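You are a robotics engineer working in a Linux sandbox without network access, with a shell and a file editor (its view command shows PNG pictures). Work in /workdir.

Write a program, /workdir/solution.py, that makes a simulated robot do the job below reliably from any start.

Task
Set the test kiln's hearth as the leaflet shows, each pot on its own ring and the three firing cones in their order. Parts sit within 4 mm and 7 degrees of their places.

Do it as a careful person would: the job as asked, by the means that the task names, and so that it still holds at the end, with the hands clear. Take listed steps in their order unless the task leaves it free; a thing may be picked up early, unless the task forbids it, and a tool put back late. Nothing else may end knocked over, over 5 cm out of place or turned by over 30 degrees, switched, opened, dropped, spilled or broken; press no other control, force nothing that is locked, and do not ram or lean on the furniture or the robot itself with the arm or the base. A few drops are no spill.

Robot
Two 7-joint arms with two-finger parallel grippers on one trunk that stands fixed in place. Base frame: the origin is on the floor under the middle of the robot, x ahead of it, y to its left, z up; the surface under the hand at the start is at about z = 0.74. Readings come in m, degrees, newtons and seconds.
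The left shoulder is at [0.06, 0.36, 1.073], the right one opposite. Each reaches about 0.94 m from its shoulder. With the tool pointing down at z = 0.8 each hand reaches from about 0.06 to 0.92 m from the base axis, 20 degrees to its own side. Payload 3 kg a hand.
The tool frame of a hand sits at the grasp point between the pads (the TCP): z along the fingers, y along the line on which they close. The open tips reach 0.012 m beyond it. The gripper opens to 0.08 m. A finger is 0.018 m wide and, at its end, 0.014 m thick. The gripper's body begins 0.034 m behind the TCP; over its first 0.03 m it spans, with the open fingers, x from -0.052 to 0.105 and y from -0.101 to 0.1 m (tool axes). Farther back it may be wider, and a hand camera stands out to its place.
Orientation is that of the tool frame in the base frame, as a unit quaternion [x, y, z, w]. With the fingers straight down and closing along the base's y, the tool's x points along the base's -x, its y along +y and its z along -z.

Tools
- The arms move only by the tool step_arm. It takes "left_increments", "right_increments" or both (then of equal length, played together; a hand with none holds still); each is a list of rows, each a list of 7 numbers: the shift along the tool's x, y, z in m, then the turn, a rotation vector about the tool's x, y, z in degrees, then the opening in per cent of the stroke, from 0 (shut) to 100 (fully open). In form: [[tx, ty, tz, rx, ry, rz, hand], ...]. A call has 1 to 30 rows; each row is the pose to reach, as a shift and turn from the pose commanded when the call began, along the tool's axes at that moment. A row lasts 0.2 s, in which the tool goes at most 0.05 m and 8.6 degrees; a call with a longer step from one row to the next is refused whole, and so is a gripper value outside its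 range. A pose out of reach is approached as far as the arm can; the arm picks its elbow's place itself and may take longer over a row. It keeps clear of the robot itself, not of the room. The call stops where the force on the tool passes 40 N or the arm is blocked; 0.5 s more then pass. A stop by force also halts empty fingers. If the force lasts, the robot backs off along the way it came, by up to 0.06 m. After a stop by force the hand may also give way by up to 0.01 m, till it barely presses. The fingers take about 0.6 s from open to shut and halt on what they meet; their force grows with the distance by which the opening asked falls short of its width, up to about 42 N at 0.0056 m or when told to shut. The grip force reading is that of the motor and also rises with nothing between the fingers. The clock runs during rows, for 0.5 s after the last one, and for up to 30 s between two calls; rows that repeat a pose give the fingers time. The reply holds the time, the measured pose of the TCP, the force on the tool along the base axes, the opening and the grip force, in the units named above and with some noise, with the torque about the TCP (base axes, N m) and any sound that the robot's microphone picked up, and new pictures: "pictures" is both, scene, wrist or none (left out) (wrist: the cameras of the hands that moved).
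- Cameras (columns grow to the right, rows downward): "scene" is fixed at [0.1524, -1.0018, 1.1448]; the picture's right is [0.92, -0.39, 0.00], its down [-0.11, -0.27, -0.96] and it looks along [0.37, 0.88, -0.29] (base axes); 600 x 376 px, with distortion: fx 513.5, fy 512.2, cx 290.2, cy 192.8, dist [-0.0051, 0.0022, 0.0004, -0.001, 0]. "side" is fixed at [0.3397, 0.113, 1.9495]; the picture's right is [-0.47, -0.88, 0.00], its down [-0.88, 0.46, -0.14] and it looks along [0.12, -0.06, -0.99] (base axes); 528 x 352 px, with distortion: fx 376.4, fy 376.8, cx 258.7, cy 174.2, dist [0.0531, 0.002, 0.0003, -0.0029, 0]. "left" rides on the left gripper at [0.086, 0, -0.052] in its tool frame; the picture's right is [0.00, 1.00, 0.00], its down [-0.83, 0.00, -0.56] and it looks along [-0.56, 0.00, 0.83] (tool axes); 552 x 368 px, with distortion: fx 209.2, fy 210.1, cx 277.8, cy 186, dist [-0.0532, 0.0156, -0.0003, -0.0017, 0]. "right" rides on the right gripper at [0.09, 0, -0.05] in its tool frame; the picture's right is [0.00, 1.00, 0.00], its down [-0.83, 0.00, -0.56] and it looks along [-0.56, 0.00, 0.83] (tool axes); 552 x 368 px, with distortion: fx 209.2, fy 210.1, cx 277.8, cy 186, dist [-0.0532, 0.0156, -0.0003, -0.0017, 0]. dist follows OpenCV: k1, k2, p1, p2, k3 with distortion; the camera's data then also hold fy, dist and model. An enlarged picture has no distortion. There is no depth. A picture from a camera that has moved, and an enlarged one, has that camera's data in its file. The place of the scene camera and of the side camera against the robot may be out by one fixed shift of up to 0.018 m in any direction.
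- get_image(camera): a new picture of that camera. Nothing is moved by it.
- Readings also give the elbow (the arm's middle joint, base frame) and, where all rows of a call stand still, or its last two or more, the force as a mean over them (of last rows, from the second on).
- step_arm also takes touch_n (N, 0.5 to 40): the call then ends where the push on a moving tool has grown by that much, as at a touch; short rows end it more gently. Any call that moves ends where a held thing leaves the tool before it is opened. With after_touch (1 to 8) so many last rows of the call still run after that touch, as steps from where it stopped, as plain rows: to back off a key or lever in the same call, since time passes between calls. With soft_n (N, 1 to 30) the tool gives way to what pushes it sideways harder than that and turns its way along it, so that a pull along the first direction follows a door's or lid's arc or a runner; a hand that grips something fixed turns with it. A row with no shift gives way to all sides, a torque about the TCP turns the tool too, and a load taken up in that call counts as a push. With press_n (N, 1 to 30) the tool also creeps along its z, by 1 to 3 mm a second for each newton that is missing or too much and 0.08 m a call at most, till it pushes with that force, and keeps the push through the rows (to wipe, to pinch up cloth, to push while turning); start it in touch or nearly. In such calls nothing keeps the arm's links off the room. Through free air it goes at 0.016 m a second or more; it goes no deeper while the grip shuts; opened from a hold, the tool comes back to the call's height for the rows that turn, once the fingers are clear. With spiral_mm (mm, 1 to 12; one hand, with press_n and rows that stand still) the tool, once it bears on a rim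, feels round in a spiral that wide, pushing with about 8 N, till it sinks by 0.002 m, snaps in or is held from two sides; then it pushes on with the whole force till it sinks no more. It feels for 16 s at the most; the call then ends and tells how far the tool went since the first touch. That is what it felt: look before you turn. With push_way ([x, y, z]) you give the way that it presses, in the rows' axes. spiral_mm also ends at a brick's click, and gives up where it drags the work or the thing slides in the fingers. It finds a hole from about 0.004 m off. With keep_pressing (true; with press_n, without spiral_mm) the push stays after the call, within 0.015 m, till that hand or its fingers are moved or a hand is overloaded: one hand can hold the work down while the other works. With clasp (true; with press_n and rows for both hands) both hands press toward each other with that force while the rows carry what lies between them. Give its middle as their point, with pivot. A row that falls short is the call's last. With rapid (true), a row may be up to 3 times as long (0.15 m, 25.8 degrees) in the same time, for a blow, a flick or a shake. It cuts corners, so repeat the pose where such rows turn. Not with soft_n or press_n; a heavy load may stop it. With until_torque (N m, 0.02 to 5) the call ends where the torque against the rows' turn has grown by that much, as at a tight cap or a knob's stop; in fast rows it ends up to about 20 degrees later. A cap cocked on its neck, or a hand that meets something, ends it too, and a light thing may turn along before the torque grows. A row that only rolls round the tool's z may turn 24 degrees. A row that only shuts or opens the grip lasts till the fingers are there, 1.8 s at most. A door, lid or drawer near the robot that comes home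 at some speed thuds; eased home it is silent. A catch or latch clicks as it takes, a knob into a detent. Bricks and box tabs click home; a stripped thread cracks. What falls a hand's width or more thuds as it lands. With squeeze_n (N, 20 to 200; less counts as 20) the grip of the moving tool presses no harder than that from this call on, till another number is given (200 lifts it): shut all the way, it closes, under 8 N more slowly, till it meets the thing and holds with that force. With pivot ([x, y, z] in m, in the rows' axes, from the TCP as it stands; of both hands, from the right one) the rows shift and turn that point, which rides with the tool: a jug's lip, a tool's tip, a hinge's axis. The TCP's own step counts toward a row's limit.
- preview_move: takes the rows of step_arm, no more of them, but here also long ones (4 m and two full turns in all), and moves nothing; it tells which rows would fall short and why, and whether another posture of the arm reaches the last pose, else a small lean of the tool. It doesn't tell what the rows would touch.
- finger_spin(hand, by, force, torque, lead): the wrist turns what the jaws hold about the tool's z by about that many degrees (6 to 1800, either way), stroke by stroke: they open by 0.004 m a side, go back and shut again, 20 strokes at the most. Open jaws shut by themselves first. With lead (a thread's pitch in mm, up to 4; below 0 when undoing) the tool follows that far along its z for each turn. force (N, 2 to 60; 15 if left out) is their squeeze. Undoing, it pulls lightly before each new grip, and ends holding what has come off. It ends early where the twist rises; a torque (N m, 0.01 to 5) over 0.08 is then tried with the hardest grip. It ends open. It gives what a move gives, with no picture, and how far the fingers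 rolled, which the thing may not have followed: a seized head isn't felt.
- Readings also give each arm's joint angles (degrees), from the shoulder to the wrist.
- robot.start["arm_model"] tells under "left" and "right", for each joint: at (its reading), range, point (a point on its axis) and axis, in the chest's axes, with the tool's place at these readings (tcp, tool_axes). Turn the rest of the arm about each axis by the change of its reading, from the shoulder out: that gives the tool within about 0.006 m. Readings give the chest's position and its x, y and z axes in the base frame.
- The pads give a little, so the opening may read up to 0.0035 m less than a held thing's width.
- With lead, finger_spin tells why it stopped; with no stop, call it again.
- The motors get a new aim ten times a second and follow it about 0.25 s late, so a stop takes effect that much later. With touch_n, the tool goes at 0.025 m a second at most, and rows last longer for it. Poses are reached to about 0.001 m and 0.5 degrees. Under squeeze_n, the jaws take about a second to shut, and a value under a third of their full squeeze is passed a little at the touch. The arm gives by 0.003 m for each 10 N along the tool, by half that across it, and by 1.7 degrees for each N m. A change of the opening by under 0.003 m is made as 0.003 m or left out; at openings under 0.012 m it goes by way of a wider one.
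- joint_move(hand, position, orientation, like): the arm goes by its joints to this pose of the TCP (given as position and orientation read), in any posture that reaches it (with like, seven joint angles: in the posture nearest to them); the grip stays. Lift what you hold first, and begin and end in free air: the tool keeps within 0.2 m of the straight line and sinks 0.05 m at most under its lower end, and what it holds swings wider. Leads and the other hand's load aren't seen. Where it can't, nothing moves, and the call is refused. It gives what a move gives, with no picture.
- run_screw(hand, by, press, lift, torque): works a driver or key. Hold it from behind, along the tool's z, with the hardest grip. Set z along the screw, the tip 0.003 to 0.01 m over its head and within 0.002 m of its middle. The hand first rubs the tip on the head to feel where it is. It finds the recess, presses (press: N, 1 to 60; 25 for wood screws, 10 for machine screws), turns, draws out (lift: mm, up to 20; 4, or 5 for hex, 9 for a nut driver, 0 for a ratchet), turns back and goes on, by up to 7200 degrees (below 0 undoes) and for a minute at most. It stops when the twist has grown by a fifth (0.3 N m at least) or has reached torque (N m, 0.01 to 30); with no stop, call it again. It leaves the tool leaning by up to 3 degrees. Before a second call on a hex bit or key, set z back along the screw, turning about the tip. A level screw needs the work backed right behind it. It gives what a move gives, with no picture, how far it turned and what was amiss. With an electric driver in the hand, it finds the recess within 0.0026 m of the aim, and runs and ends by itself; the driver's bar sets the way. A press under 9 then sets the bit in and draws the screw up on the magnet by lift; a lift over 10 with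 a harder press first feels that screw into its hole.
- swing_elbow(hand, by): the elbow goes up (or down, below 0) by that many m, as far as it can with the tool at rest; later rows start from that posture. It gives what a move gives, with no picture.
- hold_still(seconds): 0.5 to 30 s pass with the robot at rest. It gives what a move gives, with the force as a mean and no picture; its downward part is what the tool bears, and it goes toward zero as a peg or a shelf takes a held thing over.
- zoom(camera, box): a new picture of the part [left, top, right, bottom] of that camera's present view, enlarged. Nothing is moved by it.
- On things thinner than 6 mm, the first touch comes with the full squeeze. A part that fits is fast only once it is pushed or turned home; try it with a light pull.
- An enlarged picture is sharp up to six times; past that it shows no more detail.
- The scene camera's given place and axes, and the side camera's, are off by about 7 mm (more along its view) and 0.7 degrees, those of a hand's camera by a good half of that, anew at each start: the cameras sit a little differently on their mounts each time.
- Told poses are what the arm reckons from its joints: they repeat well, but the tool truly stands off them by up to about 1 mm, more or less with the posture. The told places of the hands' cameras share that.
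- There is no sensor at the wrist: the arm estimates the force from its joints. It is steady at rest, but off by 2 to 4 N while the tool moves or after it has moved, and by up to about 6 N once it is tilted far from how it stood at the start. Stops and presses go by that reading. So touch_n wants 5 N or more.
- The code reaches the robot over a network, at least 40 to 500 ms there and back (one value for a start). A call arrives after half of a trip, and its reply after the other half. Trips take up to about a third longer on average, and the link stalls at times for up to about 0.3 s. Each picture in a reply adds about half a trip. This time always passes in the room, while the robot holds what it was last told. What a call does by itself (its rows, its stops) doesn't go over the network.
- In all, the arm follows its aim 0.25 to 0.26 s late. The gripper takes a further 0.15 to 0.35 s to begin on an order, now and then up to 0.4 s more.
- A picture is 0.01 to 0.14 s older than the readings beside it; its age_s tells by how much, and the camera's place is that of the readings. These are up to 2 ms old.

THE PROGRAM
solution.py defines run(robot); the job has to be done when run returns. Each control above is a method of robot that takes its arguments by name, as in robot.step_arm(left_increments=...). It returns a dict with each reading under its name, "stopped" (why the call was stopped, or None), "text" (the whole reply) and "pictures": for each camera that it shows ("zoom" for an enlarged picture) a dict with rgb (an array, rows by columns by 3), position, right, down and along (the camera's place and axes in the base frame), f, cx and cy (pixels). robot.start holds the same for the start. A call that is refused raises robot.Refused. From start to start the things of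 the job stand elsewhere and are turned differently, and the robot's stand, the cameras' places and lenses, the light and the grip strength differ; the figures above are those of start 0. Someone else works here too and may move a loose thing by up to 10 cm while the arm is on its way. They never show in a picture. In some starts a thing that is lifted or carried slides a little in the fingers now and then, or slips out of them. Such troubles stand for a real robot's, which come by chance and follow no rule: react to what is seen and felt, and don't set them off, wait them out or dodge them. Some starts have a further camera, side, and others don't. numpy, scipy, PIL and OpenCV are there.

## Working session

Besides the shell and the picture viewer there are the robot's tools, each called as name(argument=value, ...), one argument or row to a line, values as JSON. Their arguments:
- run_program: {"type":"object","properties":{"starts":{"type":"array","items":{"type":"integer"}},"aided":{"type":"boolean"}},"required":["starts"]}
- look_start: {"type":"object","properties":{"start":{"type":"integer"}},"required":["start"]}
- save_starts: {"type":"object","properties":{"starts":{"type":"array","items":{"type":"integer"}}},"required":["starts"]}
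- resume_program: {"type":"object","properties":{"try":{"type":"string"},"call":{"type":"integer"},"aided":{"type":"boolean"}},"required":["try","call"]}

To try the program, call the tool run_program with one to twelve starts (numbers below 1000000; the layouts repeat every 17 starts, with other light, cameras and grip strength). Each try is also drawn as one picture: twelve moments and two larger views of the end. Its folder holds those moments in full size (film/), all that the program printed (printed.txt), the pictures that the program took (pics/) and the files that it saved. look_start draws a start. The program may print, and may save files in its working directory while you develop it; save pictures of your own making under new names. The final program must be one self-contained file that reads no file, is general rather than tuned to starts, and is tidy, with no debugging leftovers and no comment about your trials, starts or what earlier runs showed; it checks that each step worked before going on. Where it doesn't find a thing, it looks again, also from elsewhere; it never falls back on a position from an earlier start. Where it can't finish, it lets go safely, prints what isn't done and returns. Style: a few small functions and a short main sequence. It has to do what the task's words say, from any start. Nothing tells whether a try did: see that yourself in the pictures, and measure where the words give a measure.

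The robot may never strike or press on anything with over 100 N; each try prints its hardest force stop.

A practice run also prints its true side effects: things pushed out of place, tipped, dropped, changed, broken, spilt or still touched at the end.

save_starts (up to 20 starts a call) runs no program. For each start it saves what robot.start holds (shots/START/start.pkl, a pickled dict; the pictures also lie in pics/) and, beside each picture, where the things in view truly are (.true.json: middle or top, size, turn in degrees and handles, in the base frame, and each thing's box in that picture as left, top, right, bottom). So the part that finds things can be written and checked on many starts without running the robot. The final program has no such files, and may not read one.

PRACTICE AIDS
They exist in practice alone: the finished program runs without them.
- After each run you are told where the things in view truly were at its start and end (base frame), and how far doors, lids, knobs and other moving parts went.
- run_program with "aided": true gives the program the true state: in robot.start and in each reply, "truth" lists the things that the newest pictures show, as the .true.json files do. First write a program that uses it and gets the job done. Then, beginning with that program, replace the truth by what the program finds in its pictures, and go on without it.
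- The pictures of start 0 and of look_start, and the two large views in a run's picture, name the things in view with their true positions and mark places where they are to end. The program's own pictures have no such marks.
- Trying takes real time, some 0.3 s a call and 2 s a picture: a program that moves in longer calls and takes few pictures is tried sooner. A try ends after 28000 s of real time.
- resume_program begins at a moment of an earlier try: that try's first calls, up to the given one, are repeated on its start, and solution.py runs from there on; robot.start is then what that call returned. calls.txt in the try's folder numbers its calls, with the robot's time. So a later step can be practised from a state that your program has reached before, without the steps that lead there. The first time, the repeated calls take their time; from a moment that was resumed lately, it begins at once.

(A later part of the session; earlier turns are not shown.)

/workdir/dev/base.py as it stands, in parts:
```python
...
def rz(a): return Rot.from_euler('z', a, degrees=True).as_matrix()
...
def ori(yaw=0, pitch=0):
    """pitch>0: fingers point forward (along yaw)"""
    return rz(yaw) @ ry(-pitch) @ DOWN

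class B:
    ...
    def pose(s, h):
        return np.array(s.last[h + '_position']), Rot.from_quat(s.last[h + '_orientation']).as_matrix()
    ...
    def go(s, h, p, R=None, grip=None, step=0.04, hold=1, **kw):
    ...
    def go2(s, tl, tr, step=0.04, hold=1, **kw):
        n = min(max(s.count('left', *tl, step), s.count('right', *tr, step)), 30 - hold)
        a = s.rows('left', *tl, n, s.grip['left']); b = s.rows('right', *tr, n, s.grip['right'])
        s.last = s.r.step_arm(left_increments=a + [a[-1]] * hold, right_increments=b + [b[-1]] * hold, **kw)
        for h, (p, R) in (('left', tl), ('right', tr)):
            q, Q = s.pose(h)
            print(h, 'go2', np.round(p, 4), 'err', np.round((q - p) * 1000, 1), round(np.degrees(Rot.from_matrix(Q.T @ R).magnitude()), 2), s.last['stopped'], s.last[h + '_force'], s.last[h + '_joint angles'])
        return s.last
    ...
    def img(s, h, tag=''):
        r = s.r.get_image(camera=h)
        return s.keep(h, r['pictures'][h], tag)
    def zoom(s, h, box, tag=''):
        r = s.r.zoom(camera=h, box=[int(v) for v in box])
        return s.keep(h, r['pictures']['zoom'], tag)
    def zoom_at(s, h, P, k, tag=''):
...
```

run_program(
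  starts=[0],
  aided=true,
)

```text
start 0: the program ran to its end; ended at 9 s after 10 calls; force stops 0; side effects: none; picture: runs/003_start0/film.png
truly, at the start (base frame, m): tall kiln prop middle [0.464, 0.43, 0.793], turned 45.0 degrees; tall kiln prop middle [0.464, 0.054, 0.793], turned -160.0 degrees; tall kiln prop middle [0.713, 0.093, 0.793], turned -66.0 degrees; green bud bottle middle [0.749, -0.073, 0.778], turned 137.0 degrees; black bud bottle middle [0.384, -0.342, 0.778], turned 93.0 degrees; blue bud bottle middle [0.475, -0.197, 0.778], turned 37.0 degrees; three-ring kiln shelf middle [0.577, 0.236, 0.779], turned -87.0 degrees; short kiln prop middle [0.799, 0.042, 0.779], turned -106.0 degrees; short kiln prop middle [0.441, 0.294, 0.779], turned 46.0 degrees; short kiln prop middle [0.41, 0.216, 0.779], turned -105.0 degrees; white sake cup middle [0.565, -0.507, 0.763], turned 172.0 degrees; red sake cup middle [0.457, -0.3, 0.763], turned 154.0 degrees; yellow sake cup middle [0.383, -0.22, 0.763], turned 3.0 degrees; top kiln shelf middle [0.62, -0.265, 0.779], turned -90.0 degrees; brown salt jar middle [0.484, -0.407, 0.759], turned 88.0 degrees; salt jar lid middle [0.651, -0.493, 0.753], turned 178.0 degrees
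truly, at the end (base frame, m): tall kiln prop middle [0.464, 0.43, 0.793], turned 45.0 degrees; tall kiln prop middle [0.464, 0.054, 0.793], turned -160.0 degrees; tall kiln prop middle [0.713, 0.093, 0.793], turned -66.0 degrees; green bud bottle middle [0.749, -0.073, 0.778], turned 137.0 degrees; black bud bottle middle [0.384, -0.342, 0.778], turned 93.0 degrees; blue bud bottle middle [0.475, -0.197, 0.778], turned 37.0 degrees; three-ring kiln shelf middle [0.577, 0.236, 0.779], turned -87.0 degrees; short kiln prop middle [0.799, 0.042, 0.779], turned -106.0 degrees; short kiln prop middle [0.441, 0.294, 0.779], turned 46.0 degrees; short kiln prop middle [0.41, 0.216, 0.779], turned -105.0 degrees; white sake cup middle [0.565, -0.507, 0.763], turned 172.0 degrees; red sake cup middle [0.457, -0.3, 0.763], turned 154.0 degrees; yellow sake cup middle [0.383, -0.22, 0.763], turned 3.0 degrees; top kiln shelf middle [0.62, -0.265, 0.779], turned -90.0 degrees; brown salt jar middle [0.484, -0.407, 0.759], turned 88.0 degrees; salt jar lid middle [0.651, -0.493, 0.753], turned 178.0 degrees
] err [-0.8  0.4 -0.6] 0.21 None [-0.8, -0.1, 0.7] 0.0799 [23.0, 11.6, 13.2, 126.1, 13.2, 63.9, 28.2]
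dict_keys(['stopped', 'text', 'taken', 'truth', 'pictures'])
taken
[{'name': 'tall kiln prop', 'centre': [0.464, 0.43, 0.793], 'size': [0.03, 0.03, 0.107], 'yaw': 45.0, 'tilt': 0, 'foot_top_z': [0.74, 0.847]}, {'name': 'tall kiln prop', 'centre': [0.464, 0.054, 0.793], 'size': [0.03, 0.03, 0.107], 'yaw': -160.0, 'tilt': 0, 'foot_top_z': [0.74, 0.847]}, {'name': 'tall kiln prop', 'centre': [0.713, 0.093, 0.793], 'size': [0.03, 0.03, 0.107], 'yaw': -66.0, 'tilt': 0, 'foot_top_z': [0.74, 0.847]}, {'name': 'green bud bottle', 'centre': [0.749, -0.073, 0.778], 'size': [0.038, 0.038, 0.076], 'yaw': 137.0, 'tilt': 0, 'foot_top_z': [0.74, 0.816]}, {'name': 'black bud bottle', 'centre': [0.384, -0.342, 0.778], 'size': [0.038, 0.038, 0.076], 'yaw': 93.0, 'tilt': 0, 'foot_top_z': [0.74, 0.816]}, {'name': 'blue bud bottle', 'centre': [0.475, -0.197, 0.778], 'size': [0.038, 0.038, 0.076], 'yaw': 37.0, 'tilt': 0, 'foot_top_z': [0.74, 0.816]}, {'name': 'three-ring kiln shelf', 'centre': [0.577, 0.236, 0.779], 'size': [0.2, 0.164, 0.008], 'yaw': -87.0, 'tilt': 0, 'foot_top_z': [0.775, 0.783]}, {'name': 'short kiln prop', 'centre': [0.799, 0.042, 0.779], 'size': [0.03, 0.03, 0.079], 'yaw': -106.0, 'tilt': 0, 'foot_top_z': [0.74, 0.819]}, {'name': 'short kiln prop', 'centre': [0.441, 0.294, 0.779], 'size': [0.03, 0.03, 0.079], 'yaw': 46.0, 'tilt': 0, 'foot_top_z': [0.74, 0.819]}, {'name': 'short kiln prop', 'centre': [0.41, 0.216, 0.779], 'size': [0.03, 0.03, 0.079], 'yaw': -105.0, 'tilt': 0, 'foot_top_z': [0.74, 0.819]}, {'name': 'white sake cup', 'centre': [0.565, -0.507, 0.763], 'size': [0.05, 0.048, 0.046], 'yaw': 172.0, 'tilt': 0, 'foot_top_z': [0.74, 0.786]}, {'name': 'red sake cup', 'centre': [0.457, -0.3, 0.763], 'size': [0.05, 0.048, 0.046], 'yaw': 154.0, 'tilt': 0, 'foot_top_z':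 [0.74, 0.786]}, {'name': 'yellow sake cup', 'centre': [0.383, -0.22, 0.763], 'size': [0.05, 0.048, 0.046], 'yaw': 3.0, 'tilt': 0, 'foot_top_z': [0.74, 0.786]}, {'name': 'top kiln shelf', 'centre': [0.62, -0.265, 0.779], 'size': [0.2, 0.164, 0.008], 'yaw': -90.0, 'tilt': 0, 'foot_top_z': [0.775, 0.783]}, {'name': 'brown salt jar', 'centre': [0.484, -0.407, 0.759], 'size': [0.048, 0.046, 0.038], 'yaw': 88.0, 'tilt': 0, 'foot_top_z': [0.74, 0.778]}, {'name': 'salt jar lid', 'centre': [0.651, -0.493, 0.753], 'size': [0.046, 0.046, 0.026], 'yaw': 178.0, 'tilt': 0, 'foot_top_z': [0.74, 0.766]}]
```

```bash
cd /workdir; cat > dev/mont.py <<'E'
import sys,glob
from PIL import Image, ImageDraw
def mont(files,out='/tmp/m.png',cols=3,rot=True,scale=1):
    ims=[]
    for f in files:
        im=Image.open(f).convert('RGB')
        if rot and 'scene' not in f and 'side' not in f and 'film' not in f and im.size[0]==552: im=im.rotate(180)
        if scale!=1: im=im.resize((int(im.size[0]*scale),int(im.size[1]*scale)),Image.LANCZOS)
        ImageDraw.Draw(im).text((3,3),'/'.join(f.split('/')[-3::2]),fill=(255,255,0))
        ims.append(im)
    w=max(i.size[0] for i in ims);h=max(i.size[1] for i in ims)
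    W=Image.new('RGB',(w*min(cols,len(ims)),h*((len(ims)+cols-1)//cols)))
    for k,im in enumerate(ims): W.paste(im,(w*(k%cols),h*(k//cols)))
    W.save(out)
if __name__=='__main__':
    a=sys.argv[1:]
    kw={}
    while a[0].startswith('-'):
        k=a.pop(0)
        if k=='-c': kw['cols']=int(a.pop(0))
        if k=='-s': kw['scale']=float(a.pop(0))
        if k=='-o': kw['out']=a.pop(0)
        if k=='-n': kw['rot']=False
    mont(a,**kw)
E
head -c 3000 runs/003_start0/printed.txt; python3 dev/mont.py $(ls runs/003_start0/pics/*.png | grep -v 000_)
```

```text
dict_keys(['stopped', 'text', 't', 'left_position', 'left_orientation', 'left_force', 'left_moment', 'left_opening', 'left_finger_force', 'left_joint angles', 'left_elbow', 'right_position', 'right_orientation', 'right_force', 'right_moment', 'right_opening', 'right_finger_force', 'right_joint angles', 'right_elbow', 'chest position', 'chest axes', 'truth', 'pictures', 'arm_model'])
['tall kiln prop', 'tall kiln prop', 'tall kiln prop', 'green bud bottle', 'black bud bottle', 'blue bud bottle', 'three-ring kiln shelf', 'short kiln prop', 'short kiln prop', 'short kiln prop', 'white sake cup', 'red sake cup', 'yellow sake cup', 'top kiln shelf', 'brown salt jar', 'salt jar lid']
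left go2 [0.66 0.33 1.12] err [-0.2 -0.2  0.2] 0.16 None [1.0, 0.2, -0.5] [3.5, 7.4, -0.6, 101.8, 0.0, 70.7, 2.9]
right go2 [ 0.5  -0.35  1.08] err [-0.6  0.1 -0.7] 0.0 None [-0.1, 0.8, -0.8] [7.0, -19.1, -5.3, 137.7, -2.0, 61.2, 2.9]
left go [0.72 0.33 1.15] err [-0.1  0.1 -0.8] 0.36 None [-0.8, 0.9, 1.3] 0.0799 [2.9, 28.0, -0.6, 66.1, 0.7, 96.0, 1.9]
left go [0.45 0.3  1.05] err [ 0.6 -1.1  1.2] 0.26 None [-0.2, 0.8, -0.3] 0.0799 [5.6, -9.6, 1.7, 129.9, 3.3, 84.5, 6.5]
right go [ 0.42 -0.05  0.92] err [-0.8  0.4 -0.6] 0.21 None [-0.8, -0.1, 0.7] 0.0799 [23.0, 11.6, 13.2, 126.1, 13.2, 63.9, 28.2]
dict_keys(['stopped', 'text', 'taken', 'truth', 'pictures'])
taken
[{'name': 'tall kiln prop', 'centre': [0.464, 0.43, 0.793], 'size': [0.03, 0.03, 0.107], 'yaw': 45.0, 'tilt': 0, 'foot_top_z': [0.74, 0.847]}, {'name': 'tall kiln prop', 'centre': [0.464, 0.054, 0.793], 'size': [0.03, 0.03, 0.107], 'yaw': -160.0, 'tilt': 0, 'foot_top_z': [0.74, 0.847]}, {'name': 'tall kiln prop', 'centre': [0.713, 0.093, 0.793], 'size': [0.03, 0.03, 0.107], 'yaw': -66.0, 'tilt': 0, 'foot_top_z': [0.74, 0.847]}, {'name': 'green bud bottle', 'centre': [0.749, -0.073, 0.778], 'size': [0.038, 0.038, 0.076], 'yaw': 137.0, 'tilt': 0, 'foot_top_z': [0.74, 0.816]}, {'name': 'black bud bottle', 'centre': [0.384, -0.342, 0.778], 'size': [0.038, 0.038, 0.076], 'yaw': 93.0, 'tilt': 0, 'foot_top_z': [0.74, 0.816]}, {'name': 'blue bud bottle', 'centre': [0.475, -0.197, 0.778], 'size': [0.038, 0.038, 0.076], 'yaw': 37.0, 'tilt': 0, 'foot_top_z': [0.74, 0.816]}, {'name': 'three-ring kiln shelf', 'centre': [0.577, 0.236, 0.779], 'size': [0.2, 0.164, 0.008], 'yaw': -87.0, 'tilt': 0, 'foot_top_z': [0.775, 0.783]}, {'name': 'short kiln prop', 'centre': [0.799, 0.042, 0.779], 'size': [0.03, 0.03, 0.079], 'yaw': -106.0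, 'tilt': 0, 'foot_top_z': [0.74, 0.819]}, {'name': 'short kiln prop', 'centre': [0.441, 0.294, 0.779], 'size': [0.03, 0.03, 0.079], 'yaw': 46.0, 'tilt': 0, 'foot_top_z': [0.74, 0.819]}, {'name': 'short kiln prop', 'centre': [0.41, 0.216, 0.779], 'size': [0.03, 0.03, 0.079], 'yaw': -105.0, 'tilt': 0, 'foot_top_z': [0.74, 0.819]}, {'name': 'white sake cup', 'centre': [0.565, -0.507, 0.763], 'size': [0.05, 0.048, 0.046], 'yaw': 172.0, 'tilt': 0, 'foot_top_z': [0.74, 0.786]}, {'name': 'red sake cup', 'centre
```

View /tmp/m.png

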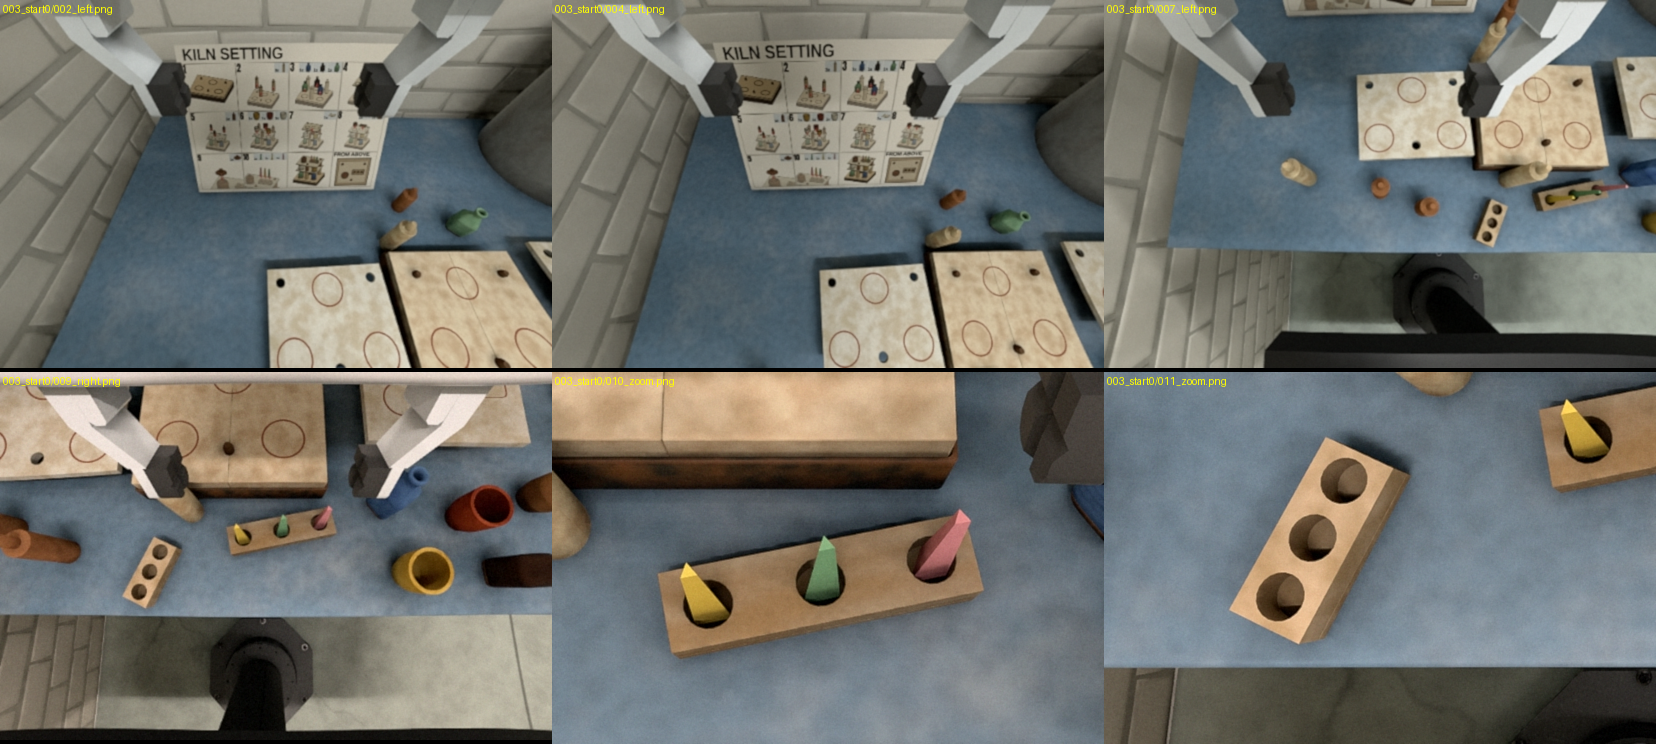

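```bash
cd /workdir; cat > dev/e1.py <<'E'
def run(robot):
    b = B(robot)
    b.go2(([0.66, 0.33, 1.12], ori(0, 0)), ([0.5, -0.35, 1.08], ori(0, 0)))
    def Z(x0,y0,x1,y1): b.zoom('left',[552-x1,368-y1,552-x0,368-y0])
    Z(175,55,270,118);Z(270,55,360,115);Z(190,110,260,156);Z(235,108,305,155);Z(285,110,355,156);Z(320,110,390,156);Z(215,150,285,195);Z(280,150,345,192);Z(320,148,385,192)
E
cat dev/base.py dev/e1.py > solution.py
```

```text
(no output)
```

run_program(
  starts=[0],
)

```text
start 0: the program ran to its end; ended at 3 s after 10 calls; force stops 0; side effects: none; picture: runs/004_start0/film.png
truly, at the start (base frame, m): tall kiln prop middle [0.464, 0.43, 0.793], turned 45.0 degrees; tall kiln prop middle [0.464, 0.054, 0.793], turned -160.0 degrees; tall kiln prop middle [0.713, 0.093, 0.793], turned -66.0 degrees; green bud bottle middle [0.749, -0.073, 0.778], turned 137.0 degrees; black bud bottle middle [0.384, -0.342, 0.778], turned 93.0 degrees; blue bud bottle middle [0.475, -0.197, 0.778], turned 37.0 degrees; three-ring kiln shelf middle [0.577, 0.236, 0.779], turned -87.0 degrees; short kiln prop middle [0.799, 0.042, 0.779], turned -106.0 degrees; short kiln prop middle [0.441, 0.294, 0.779], turned 46.0 degrees; short kiln prop middle [0.41, 0.216, 0.779], turned -105.0 degrees; white sake cup middle [0.565, -0.507, 0.763], turned 172.0 degrees; red sake cup middle [0.457, -0.3, 0.763], turned 154.0 degrees; yellow sake cup middle [0.383, -0.22, 0.763], turned 3.0 degrees; top kiln shelf middle [0.62, -0.265, 0.779], turned -90.0 degrees; brown salt jar middle [0.484, -0.407, 0.759], turned 88.0 degrees; salt jar lid middle [0.651, -0.493, 0.753], turned 178.0 degrees
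truly, at the end (base frame, m): tall kiln prop middle [0.464, 0.43, 0.793], turned 45.0 degrees; tall kiln prop middle [0.464, 0.054, 0.793], turned -160.0 degrees; tall kiln prop middle [0.713, 0.093, 0.793], turned -66.0 degrees; green bud bottle middle [0.749, -0.073, 0.778], turned 137.0 degrees; black bud bottle middle [0.384, -0.342, 0.778], turned 93.0 degrees; blue bud bottle middle [0.475, -0.197, 0.778], turned 37.0 degrees; three-ring kiln shelf middle [0.577, 0.236, 0.779], turned -87.0 degrees; short kiln prop middle [0.799, 0.042, 0.779], turned -106.0 degrees; short kiln prop middle [0.441, 0.294, 0.779], turned 46.0 degrees; short kiln prop middle [0.41, 0.216, 0.779], turned -105.0 degrees; white sake cup middle [0.565, -0.507, 0.763], turned 172.0 degrees; red sake cup middle [0.457, -0.3, 0.763], turned 154.0 degrees; yellow sake cup middle [0.383, -0.22, 0.763], turned 3.0 degrees; top kiln shelf middle [0.62, -0.265, 0.779], turned -90.0 degrees; brown salt jar middle [0.484, -0.407, 0.759], turned 88.0 degrees; salt jar lid middle [0.651, -0.493, 0.753], turned 178.0 degrees
left go2 [0.66 0.33 1.12] err [-0.1  0.2  0. ] 0.16 None [1.1, -0.2, -0.5] [3.5, 7.4, -0.7, 101.8, 0.0, 70.7, 2.9]
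right go2 [ 0.5  -0.35  1.08] err [ 0.3  0.1 -0.1] 0.0 None [-0.2, 0.7, -0.7] [7.0, -18.9, -5.3, 137.5, -1.9, 61.3, 2.9]
```

```bash
cd /workdir; python3 dev/mont.py -s 1.15 $(ls runs/004_start0/pics/*.png | grep -v 000_)
```

```text
(no output)
```

View /tmp/m.png

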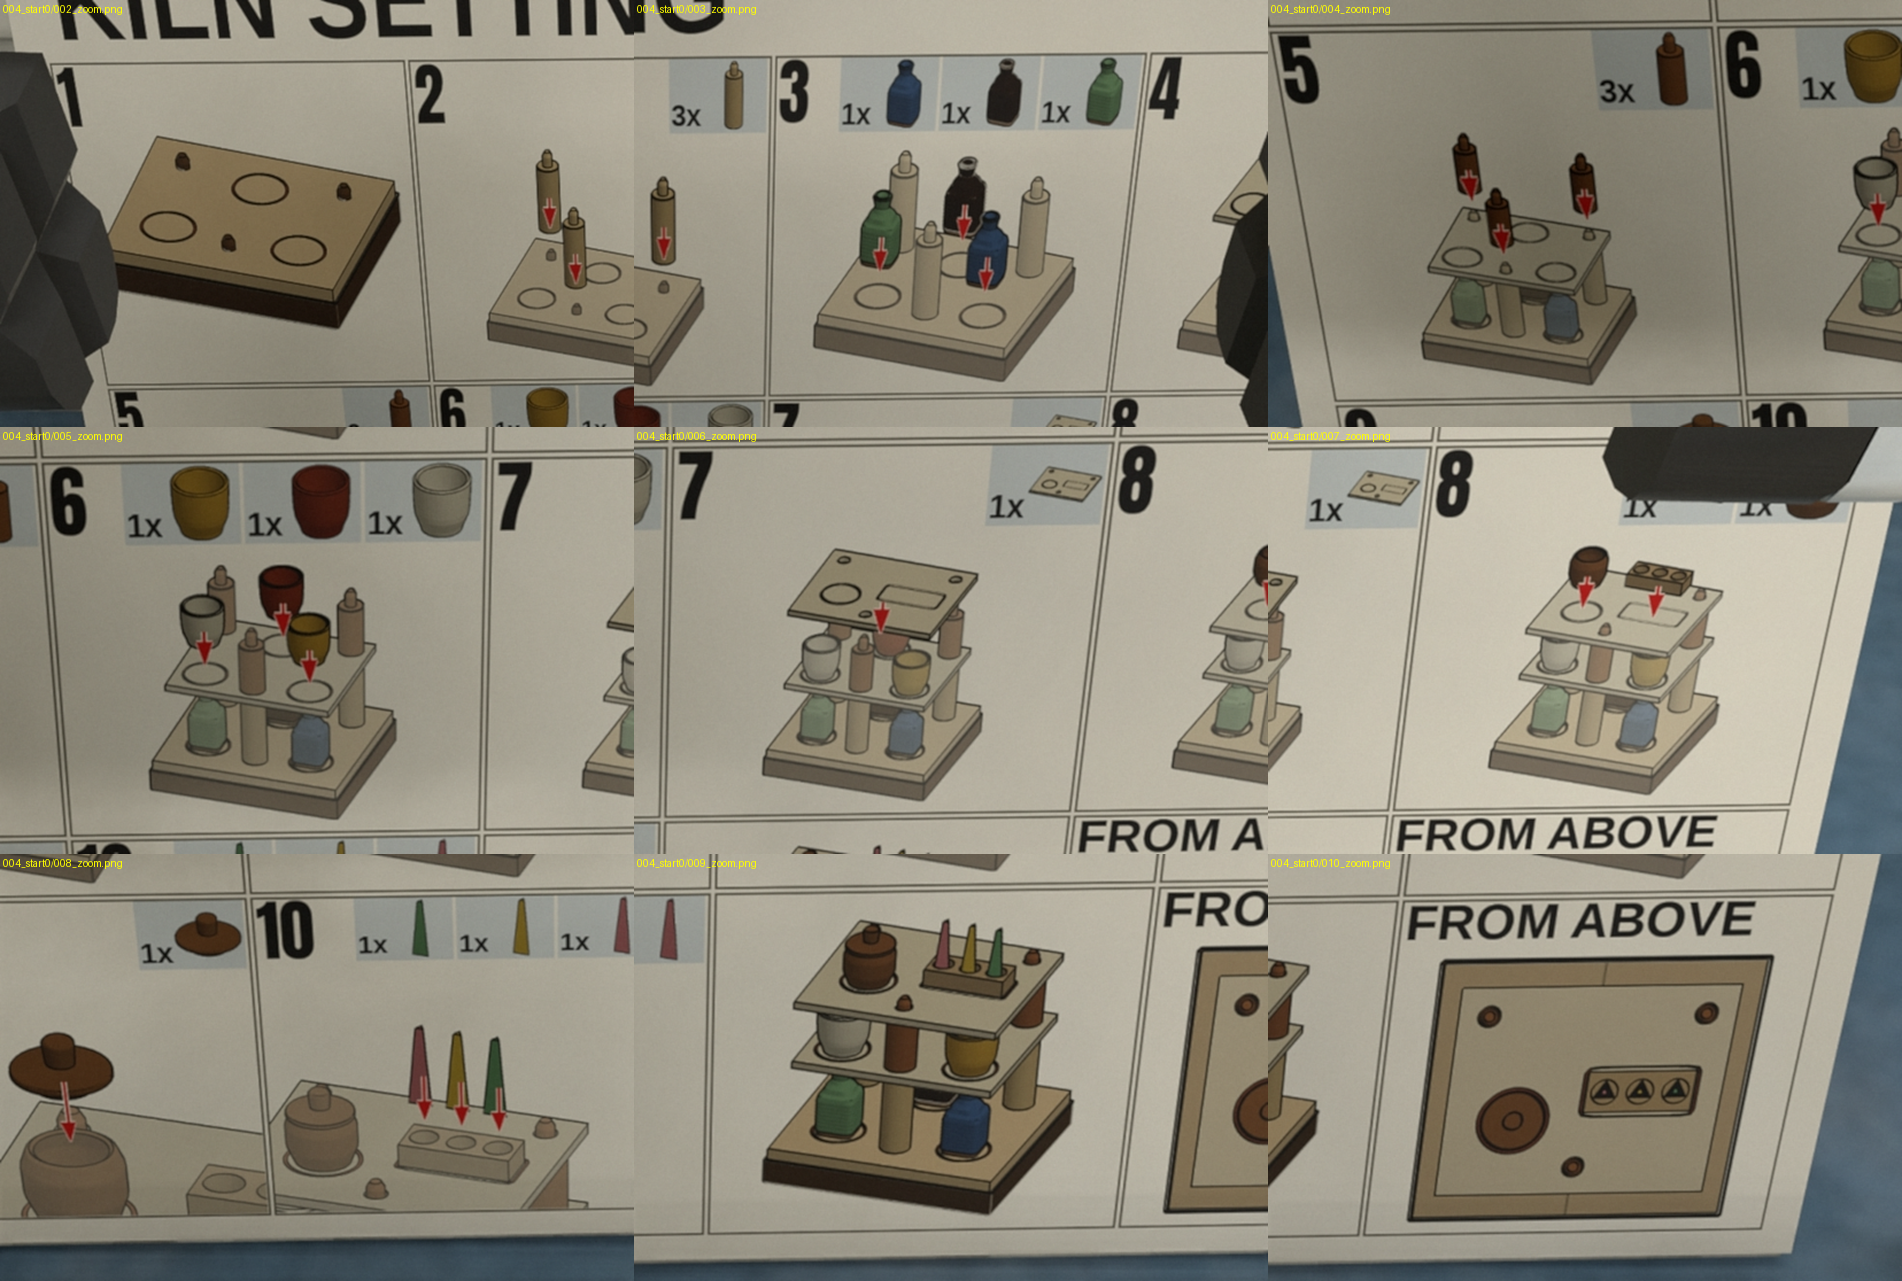

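```bash
cd /workdir; cat > dev/e1.py <<'E'
def aim(h, target, dist, yaw, pitch):
    R = ori(yaw, pitch)
    look = R @ np.array([-0.40, 0, 0.917])
    return np.array(target) - dist * look - R @ np.array([0.088, 0, -0.051]), R
def scene_zoom(b, P, k):
    c = b.r.start['pictures']['scene']
    q = np.array([c['right'], c['down'], c['along']]) @ (np.array(P) - c['position'])
    u, v = c['cx'] + c['f'] * q[0] / q[2], c['cy'] + c['f'] * q[1] / q[2]
    b.zoom('scene', [u - 300 / k, v - 188 / k, u + 300 / k, v + 188 / k], 'scene')
def cam_over(target, height, yaw, pitch, ahead):
    R = ori(yaw, pitch)
    c = np.array(target) + np.array([0, 0, height]) - rz(yaw) @ np.array([ahead, 0, 0])
    return c - R @ np.array([0.088, 0, -0.051]), R
def run(robot):
    b = B(robot)
    H = [0.59, 0.0, 0.772]
    park = {'left': ([0.45, 0.45, 1.08], ori(0, 0)), 'right': ([0.45, -0.42, 1.08], ori(0, 0))}
    b.go2(park['left'], park['right'])
    for P in ([0.384, -0.342, 0.778], [0.565, -0.507, 0.763], [0.651, -0.493, 0.753], [0.484, -0.407, 0.759], [0.464, 0.054, 0.793], [0.475, -0.197, 0.778], [0.43, -0.06, 0.77], [0.56, -0.1, 0.76], [0.749, -0.073, 0.778]):
        scene_zoom(b, P, 6)
    for h in ('right', 'left'):
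        for yaw, pitch, height, ahead in ((0, -10, 0.25, 0.04), (70, -10, 0.25, 0.04), (-70, -10, 0.25, 0.04), (0, -30, 0.22, -0.05), (0, 20, 0.22, 0.18), (0, -10, 0.36, 0.04)):
            b.go(h, *cam_over(H, height, yaw, pitch, ahead))
            b.zoom_at(h, H, 1.6, 'hearth')
        b.img(h, 'open')
        b.zoom(h, [130, 170, 430, 368], 'open')
        p, R = b.pose(h)
        b.go(h, p, R, grip=40, hold=5)
        b.zoom(h, [180, 200, 380, 333], 'half')
        b.go(h, p, R, grip=0, hold=5)
        b.zoom(h, [210, 220, 350, 313], 'shut')
        b.go(h, *park[h], grip=100)
E
cat dev/base.py dev/e1.py > solution.py
```

```text
(no output)
```

run_program(
  starts=[0],
  aided=true,
)

```text
start 0: the program ran to its end; ended at 56 s after 48 calls; force stops 0; side effects: none; picture: runs/005_start0/film.png
truly, at the start (base frame, m): tall kiln prop middle [0.464, 0.43, 0.793], turned 45.0 degrees; tall kiln prop middle [0.464, 0.054, 0.793], turned -160.0 degrees; tall kiln prop middle [0.713, 0.093, 0.793], turned -66.0 degrees; green bud bottle middle [0.749, -0.073, 0.778], turned 137.0 degrees; black bud bottle middle [0.384, -0.342, 0.778], turned 93.0 degrees; blue bud bottle middle [0.475, -0.197, 0.778], turned 37.0 degrees; three-ring kiln shelf middle [0.577, 0.236, 0.779], turned -87.0 degrees; short kiln prop middle [0.799, 0.042, 0.779], turned -106.0 degrees; short kiln prop middle [0.441, 0.294, 0.779], turned 46.0 degrees; short kiln prop middle [0.41, 0.216, 0.779], turned -105.0 degrees; white sake cup middle [0.565, -0.507, 0.763], turned 172.0 degrees; red sake cup middle [0.457, -0.3, 0.763], turned 154.0 degrees; yellow sake cup middle [0.383, -0.22, 0.763], turned 3.0 degrees; top kiln shelf middle [0.62, -0.265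, 0.779], turned -90.0 degrees; brown salt jar middle [0.484, -0.407, 0.759], turned 88.0 degrees; salt jar lid middle [0.651, -0.493, 0.753], turned 178.0 degrees
truly, at the end (base frame, m): tall kiln prop middle [0.464, 0.43, 0.793], turned 45.0 degrees; tall kiln prop middle [0.464, 0.054, 0.793], turned -160.0 degrees; tall kiln prop middle [0.713, 0.093, 0.793], turned -66.0 degrees; green bud bottle middle [0.749, -0.073, 0.778], turned 137.0 degrees; black bud bottle middle [0.384, -0.342, 0.778], turned 93.0 degrees; blue bud bottle middle [0.475, -0.197, 0.778], turned 37.0 degrees; three-ring kiln shelf middle [0.577, 0.236, 0.779], turned -87.0 degrees; short kiln prop middle [0.799, 0.042, 0.779], turned -106.0 degrees; short kiln prop middle [0.441, 0.294, 0.779], turned 46.0 degrees; short kiln prop middle [0.41, 0.216, 0.779], turned -105.0 degrees; white sake cup middle [0.565, -0.507, 0.763], turned 172.0 degrees; red sake cup middle [0.457, -0.3, 0.763], turned 154.0 degrees; yellow sake cup middle [0.383, -0.22, 0.763], turned 3.0 degrees; top kiln shelf middle [0.62, -0.265, 0.779], turned -90.0 degrees; brown salt jar middle [0.484, -0.407, 0.759], turned 88.0 degrees; salt jar lid middle [0.651, -0.493, 0.753], turned 178.0 degrees
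2.3, -9.3]
right go2 [ 0.45 -0.42  1.08] err [-0.3 -0.2 -0.3] 0.11 None [-1.1, 0.8, -1.2] [2.7, -27.9, -10.6, 145.0, -5.5, 62.5, -4.2]
right go [0.6278 0.     0.9565] err [0.4 1.1 0.2] 0.37 None [0.1, 0.2, -1.3] 0.0799 [23.8, 33.5, 9.3, 86.5, 0.0, 68.7, 31.7]
right go [0.6029 0.0355 0.9565] err [-0.  -0.7  0.4] 0.37 None [-0.8, -1.5, 0.1] 0.0799 [23.2, 34.4, 18.0, 86.3, -16.0, 70.5, -24.1]
right go [ 0.6029 -0.0355  0.9565] err [-0.   0.3 -0.1] 0.09 None [0.9, 0.6, -1.9] 0.0799 [28.0, 21.0, 0.8, 108.2, 12.7, 50.1, 90.8]
right go [0.6907 0.     0.9038] err [-9.4 -4.1  5.1] 7.2 None [-0.5, -0.3, -0.4] 0.0799 [22.4, 70.7, 10.6, 28.0, 4.9, 105.4, 35.5]
right go [0.5101 0.     0.9742] err [-0.1  0.4  0.2] 0.42 None [-1.4, -1.6, -1.6] 0.0799 [34.5, 6.7, 5.3, 130.0, -26.6, 30.4, 61.7]
right go [0.6278 0.     1.0665] err [ 0.5  0.7 -0.3] 0.42 None [-0.3, 0.4, -1.7] 0.0799 [25.3, 29.2, 7.5, 76.9, 1.7, 82.9, 31.5]
right go [6.2830e-01 7.0000e-04 1.0662e+00] err [-0.1  0.1  0. ] 0.11 None [-0.3, 0.2, -1.8] 0.0322 [25.4, 29.2, 7.5, 76.9, 1.6, 82.8, 31.5]
right go [6.2830e-01 7.0000e-04 1.0662e+00] err [-0.1  0.1  0. ] 0.11 None [-0.4, 0.2, -1.8] 0.0 [25.4, 29.2, 7.5, 76.9, 1.6, 82.8, 31.5]
right go [ 0.45 -0.42  1.08] err [-1.9  0.7  1.4] 0.16 None [0.5, 0.2, -1.5] 0.0797 [3.8, -28.4, -11.5, 145.0, -6.2, 63.0, -3.3]
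left go [0.6278 0.     0.9565] err [-1.   0.4  0.4] 0.36 None [0.7, 0.0, -0.5] 0.0799 [20.5, 33.6, 13.2, 86.8, -1.9, 68.9, 33.1]
left go [0.6029 0.0355 0.9565] err [ 0.7 -0.   0.2] 0.21 None [0.0, 0.6, 0.3] 0.0799 [24.7, 21.1, 4.4, 108.1, 10.8, 49.9, 91.6]
left go [ 0.6029 -0.0355  0.9565] err [ 0.3  0.3 -0.4] 0.17 None [-0.6, 1.0, -0.1] 0.0799 [20.8, 34.6, 21.0, 86.8, -18.1, 70.1, -23.2]
left go [0.6907 0.     0.9038] err [-21.4  -8.8  13.2] 17.11 None [0.6, 0.4, 1.4] 0.0799 [25.5, 71.5, 13.3, 24.8, -4.3, 108.3, 15.1]
left go [0.5101 0.     0.9742] err [0.4 0.9 0.2] 0.24 None [-0.1, -1.6, -0.7] 0.0799 [32.0, 6.7, 7.8, 130.0, -27.3, 30.6, 61.9]
left go [0.6278 0.     1.0665] err [-0.1 -0.2 -0.3] 0.47 None [0.1, 0.4, 0.7] 0.0799 [23.5, 28.9, 9.8, 77.7, 0.7, 82.2, 31.9]
left go [ 6.2770e-01 -2.0000e-04  1.0662e+00] err [0.  0.  0.1] 0.16 None [0.0, 0.3, 0.9] 0.0322 [23.6, 28.8, 9.8, 77.7, 0.7, 82.1, 32.0]
left go [ 6.2770e-01 -2.0000e-04  1.0662e+00] err [0.  0.  0.1] 0.16 None [0.0, 0.3, 1.0] 0.0 [23.6, 28.8, 9.8, 77.7, 0.7, 82.1, 32.0]
left go [0.45 0.45 1.08] err [0.1 0.  1.4] 0.36 None [0.3, 0.3, 0.5] 0.0797 [-0.3, -26.7, -11.6, 143.6, -6.0, 63.1, -8.0]
```

```bash
cd /workdir; ls runs/005_start0; python3 dev/mont.py $(ls runs/005_start0/pics/*.png | grep -v 000_ | head -9);  python3 dev/mont.py -o /tmp/m2.png -c 4 -s 0.8 $(ls runs/005_start0/pics/*.png | grep -v 000_ | tail -n +10 | head -12)
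```

```text
calls.txt
film
film.png
log.pkl
pics
printed.txt
solution.py
```

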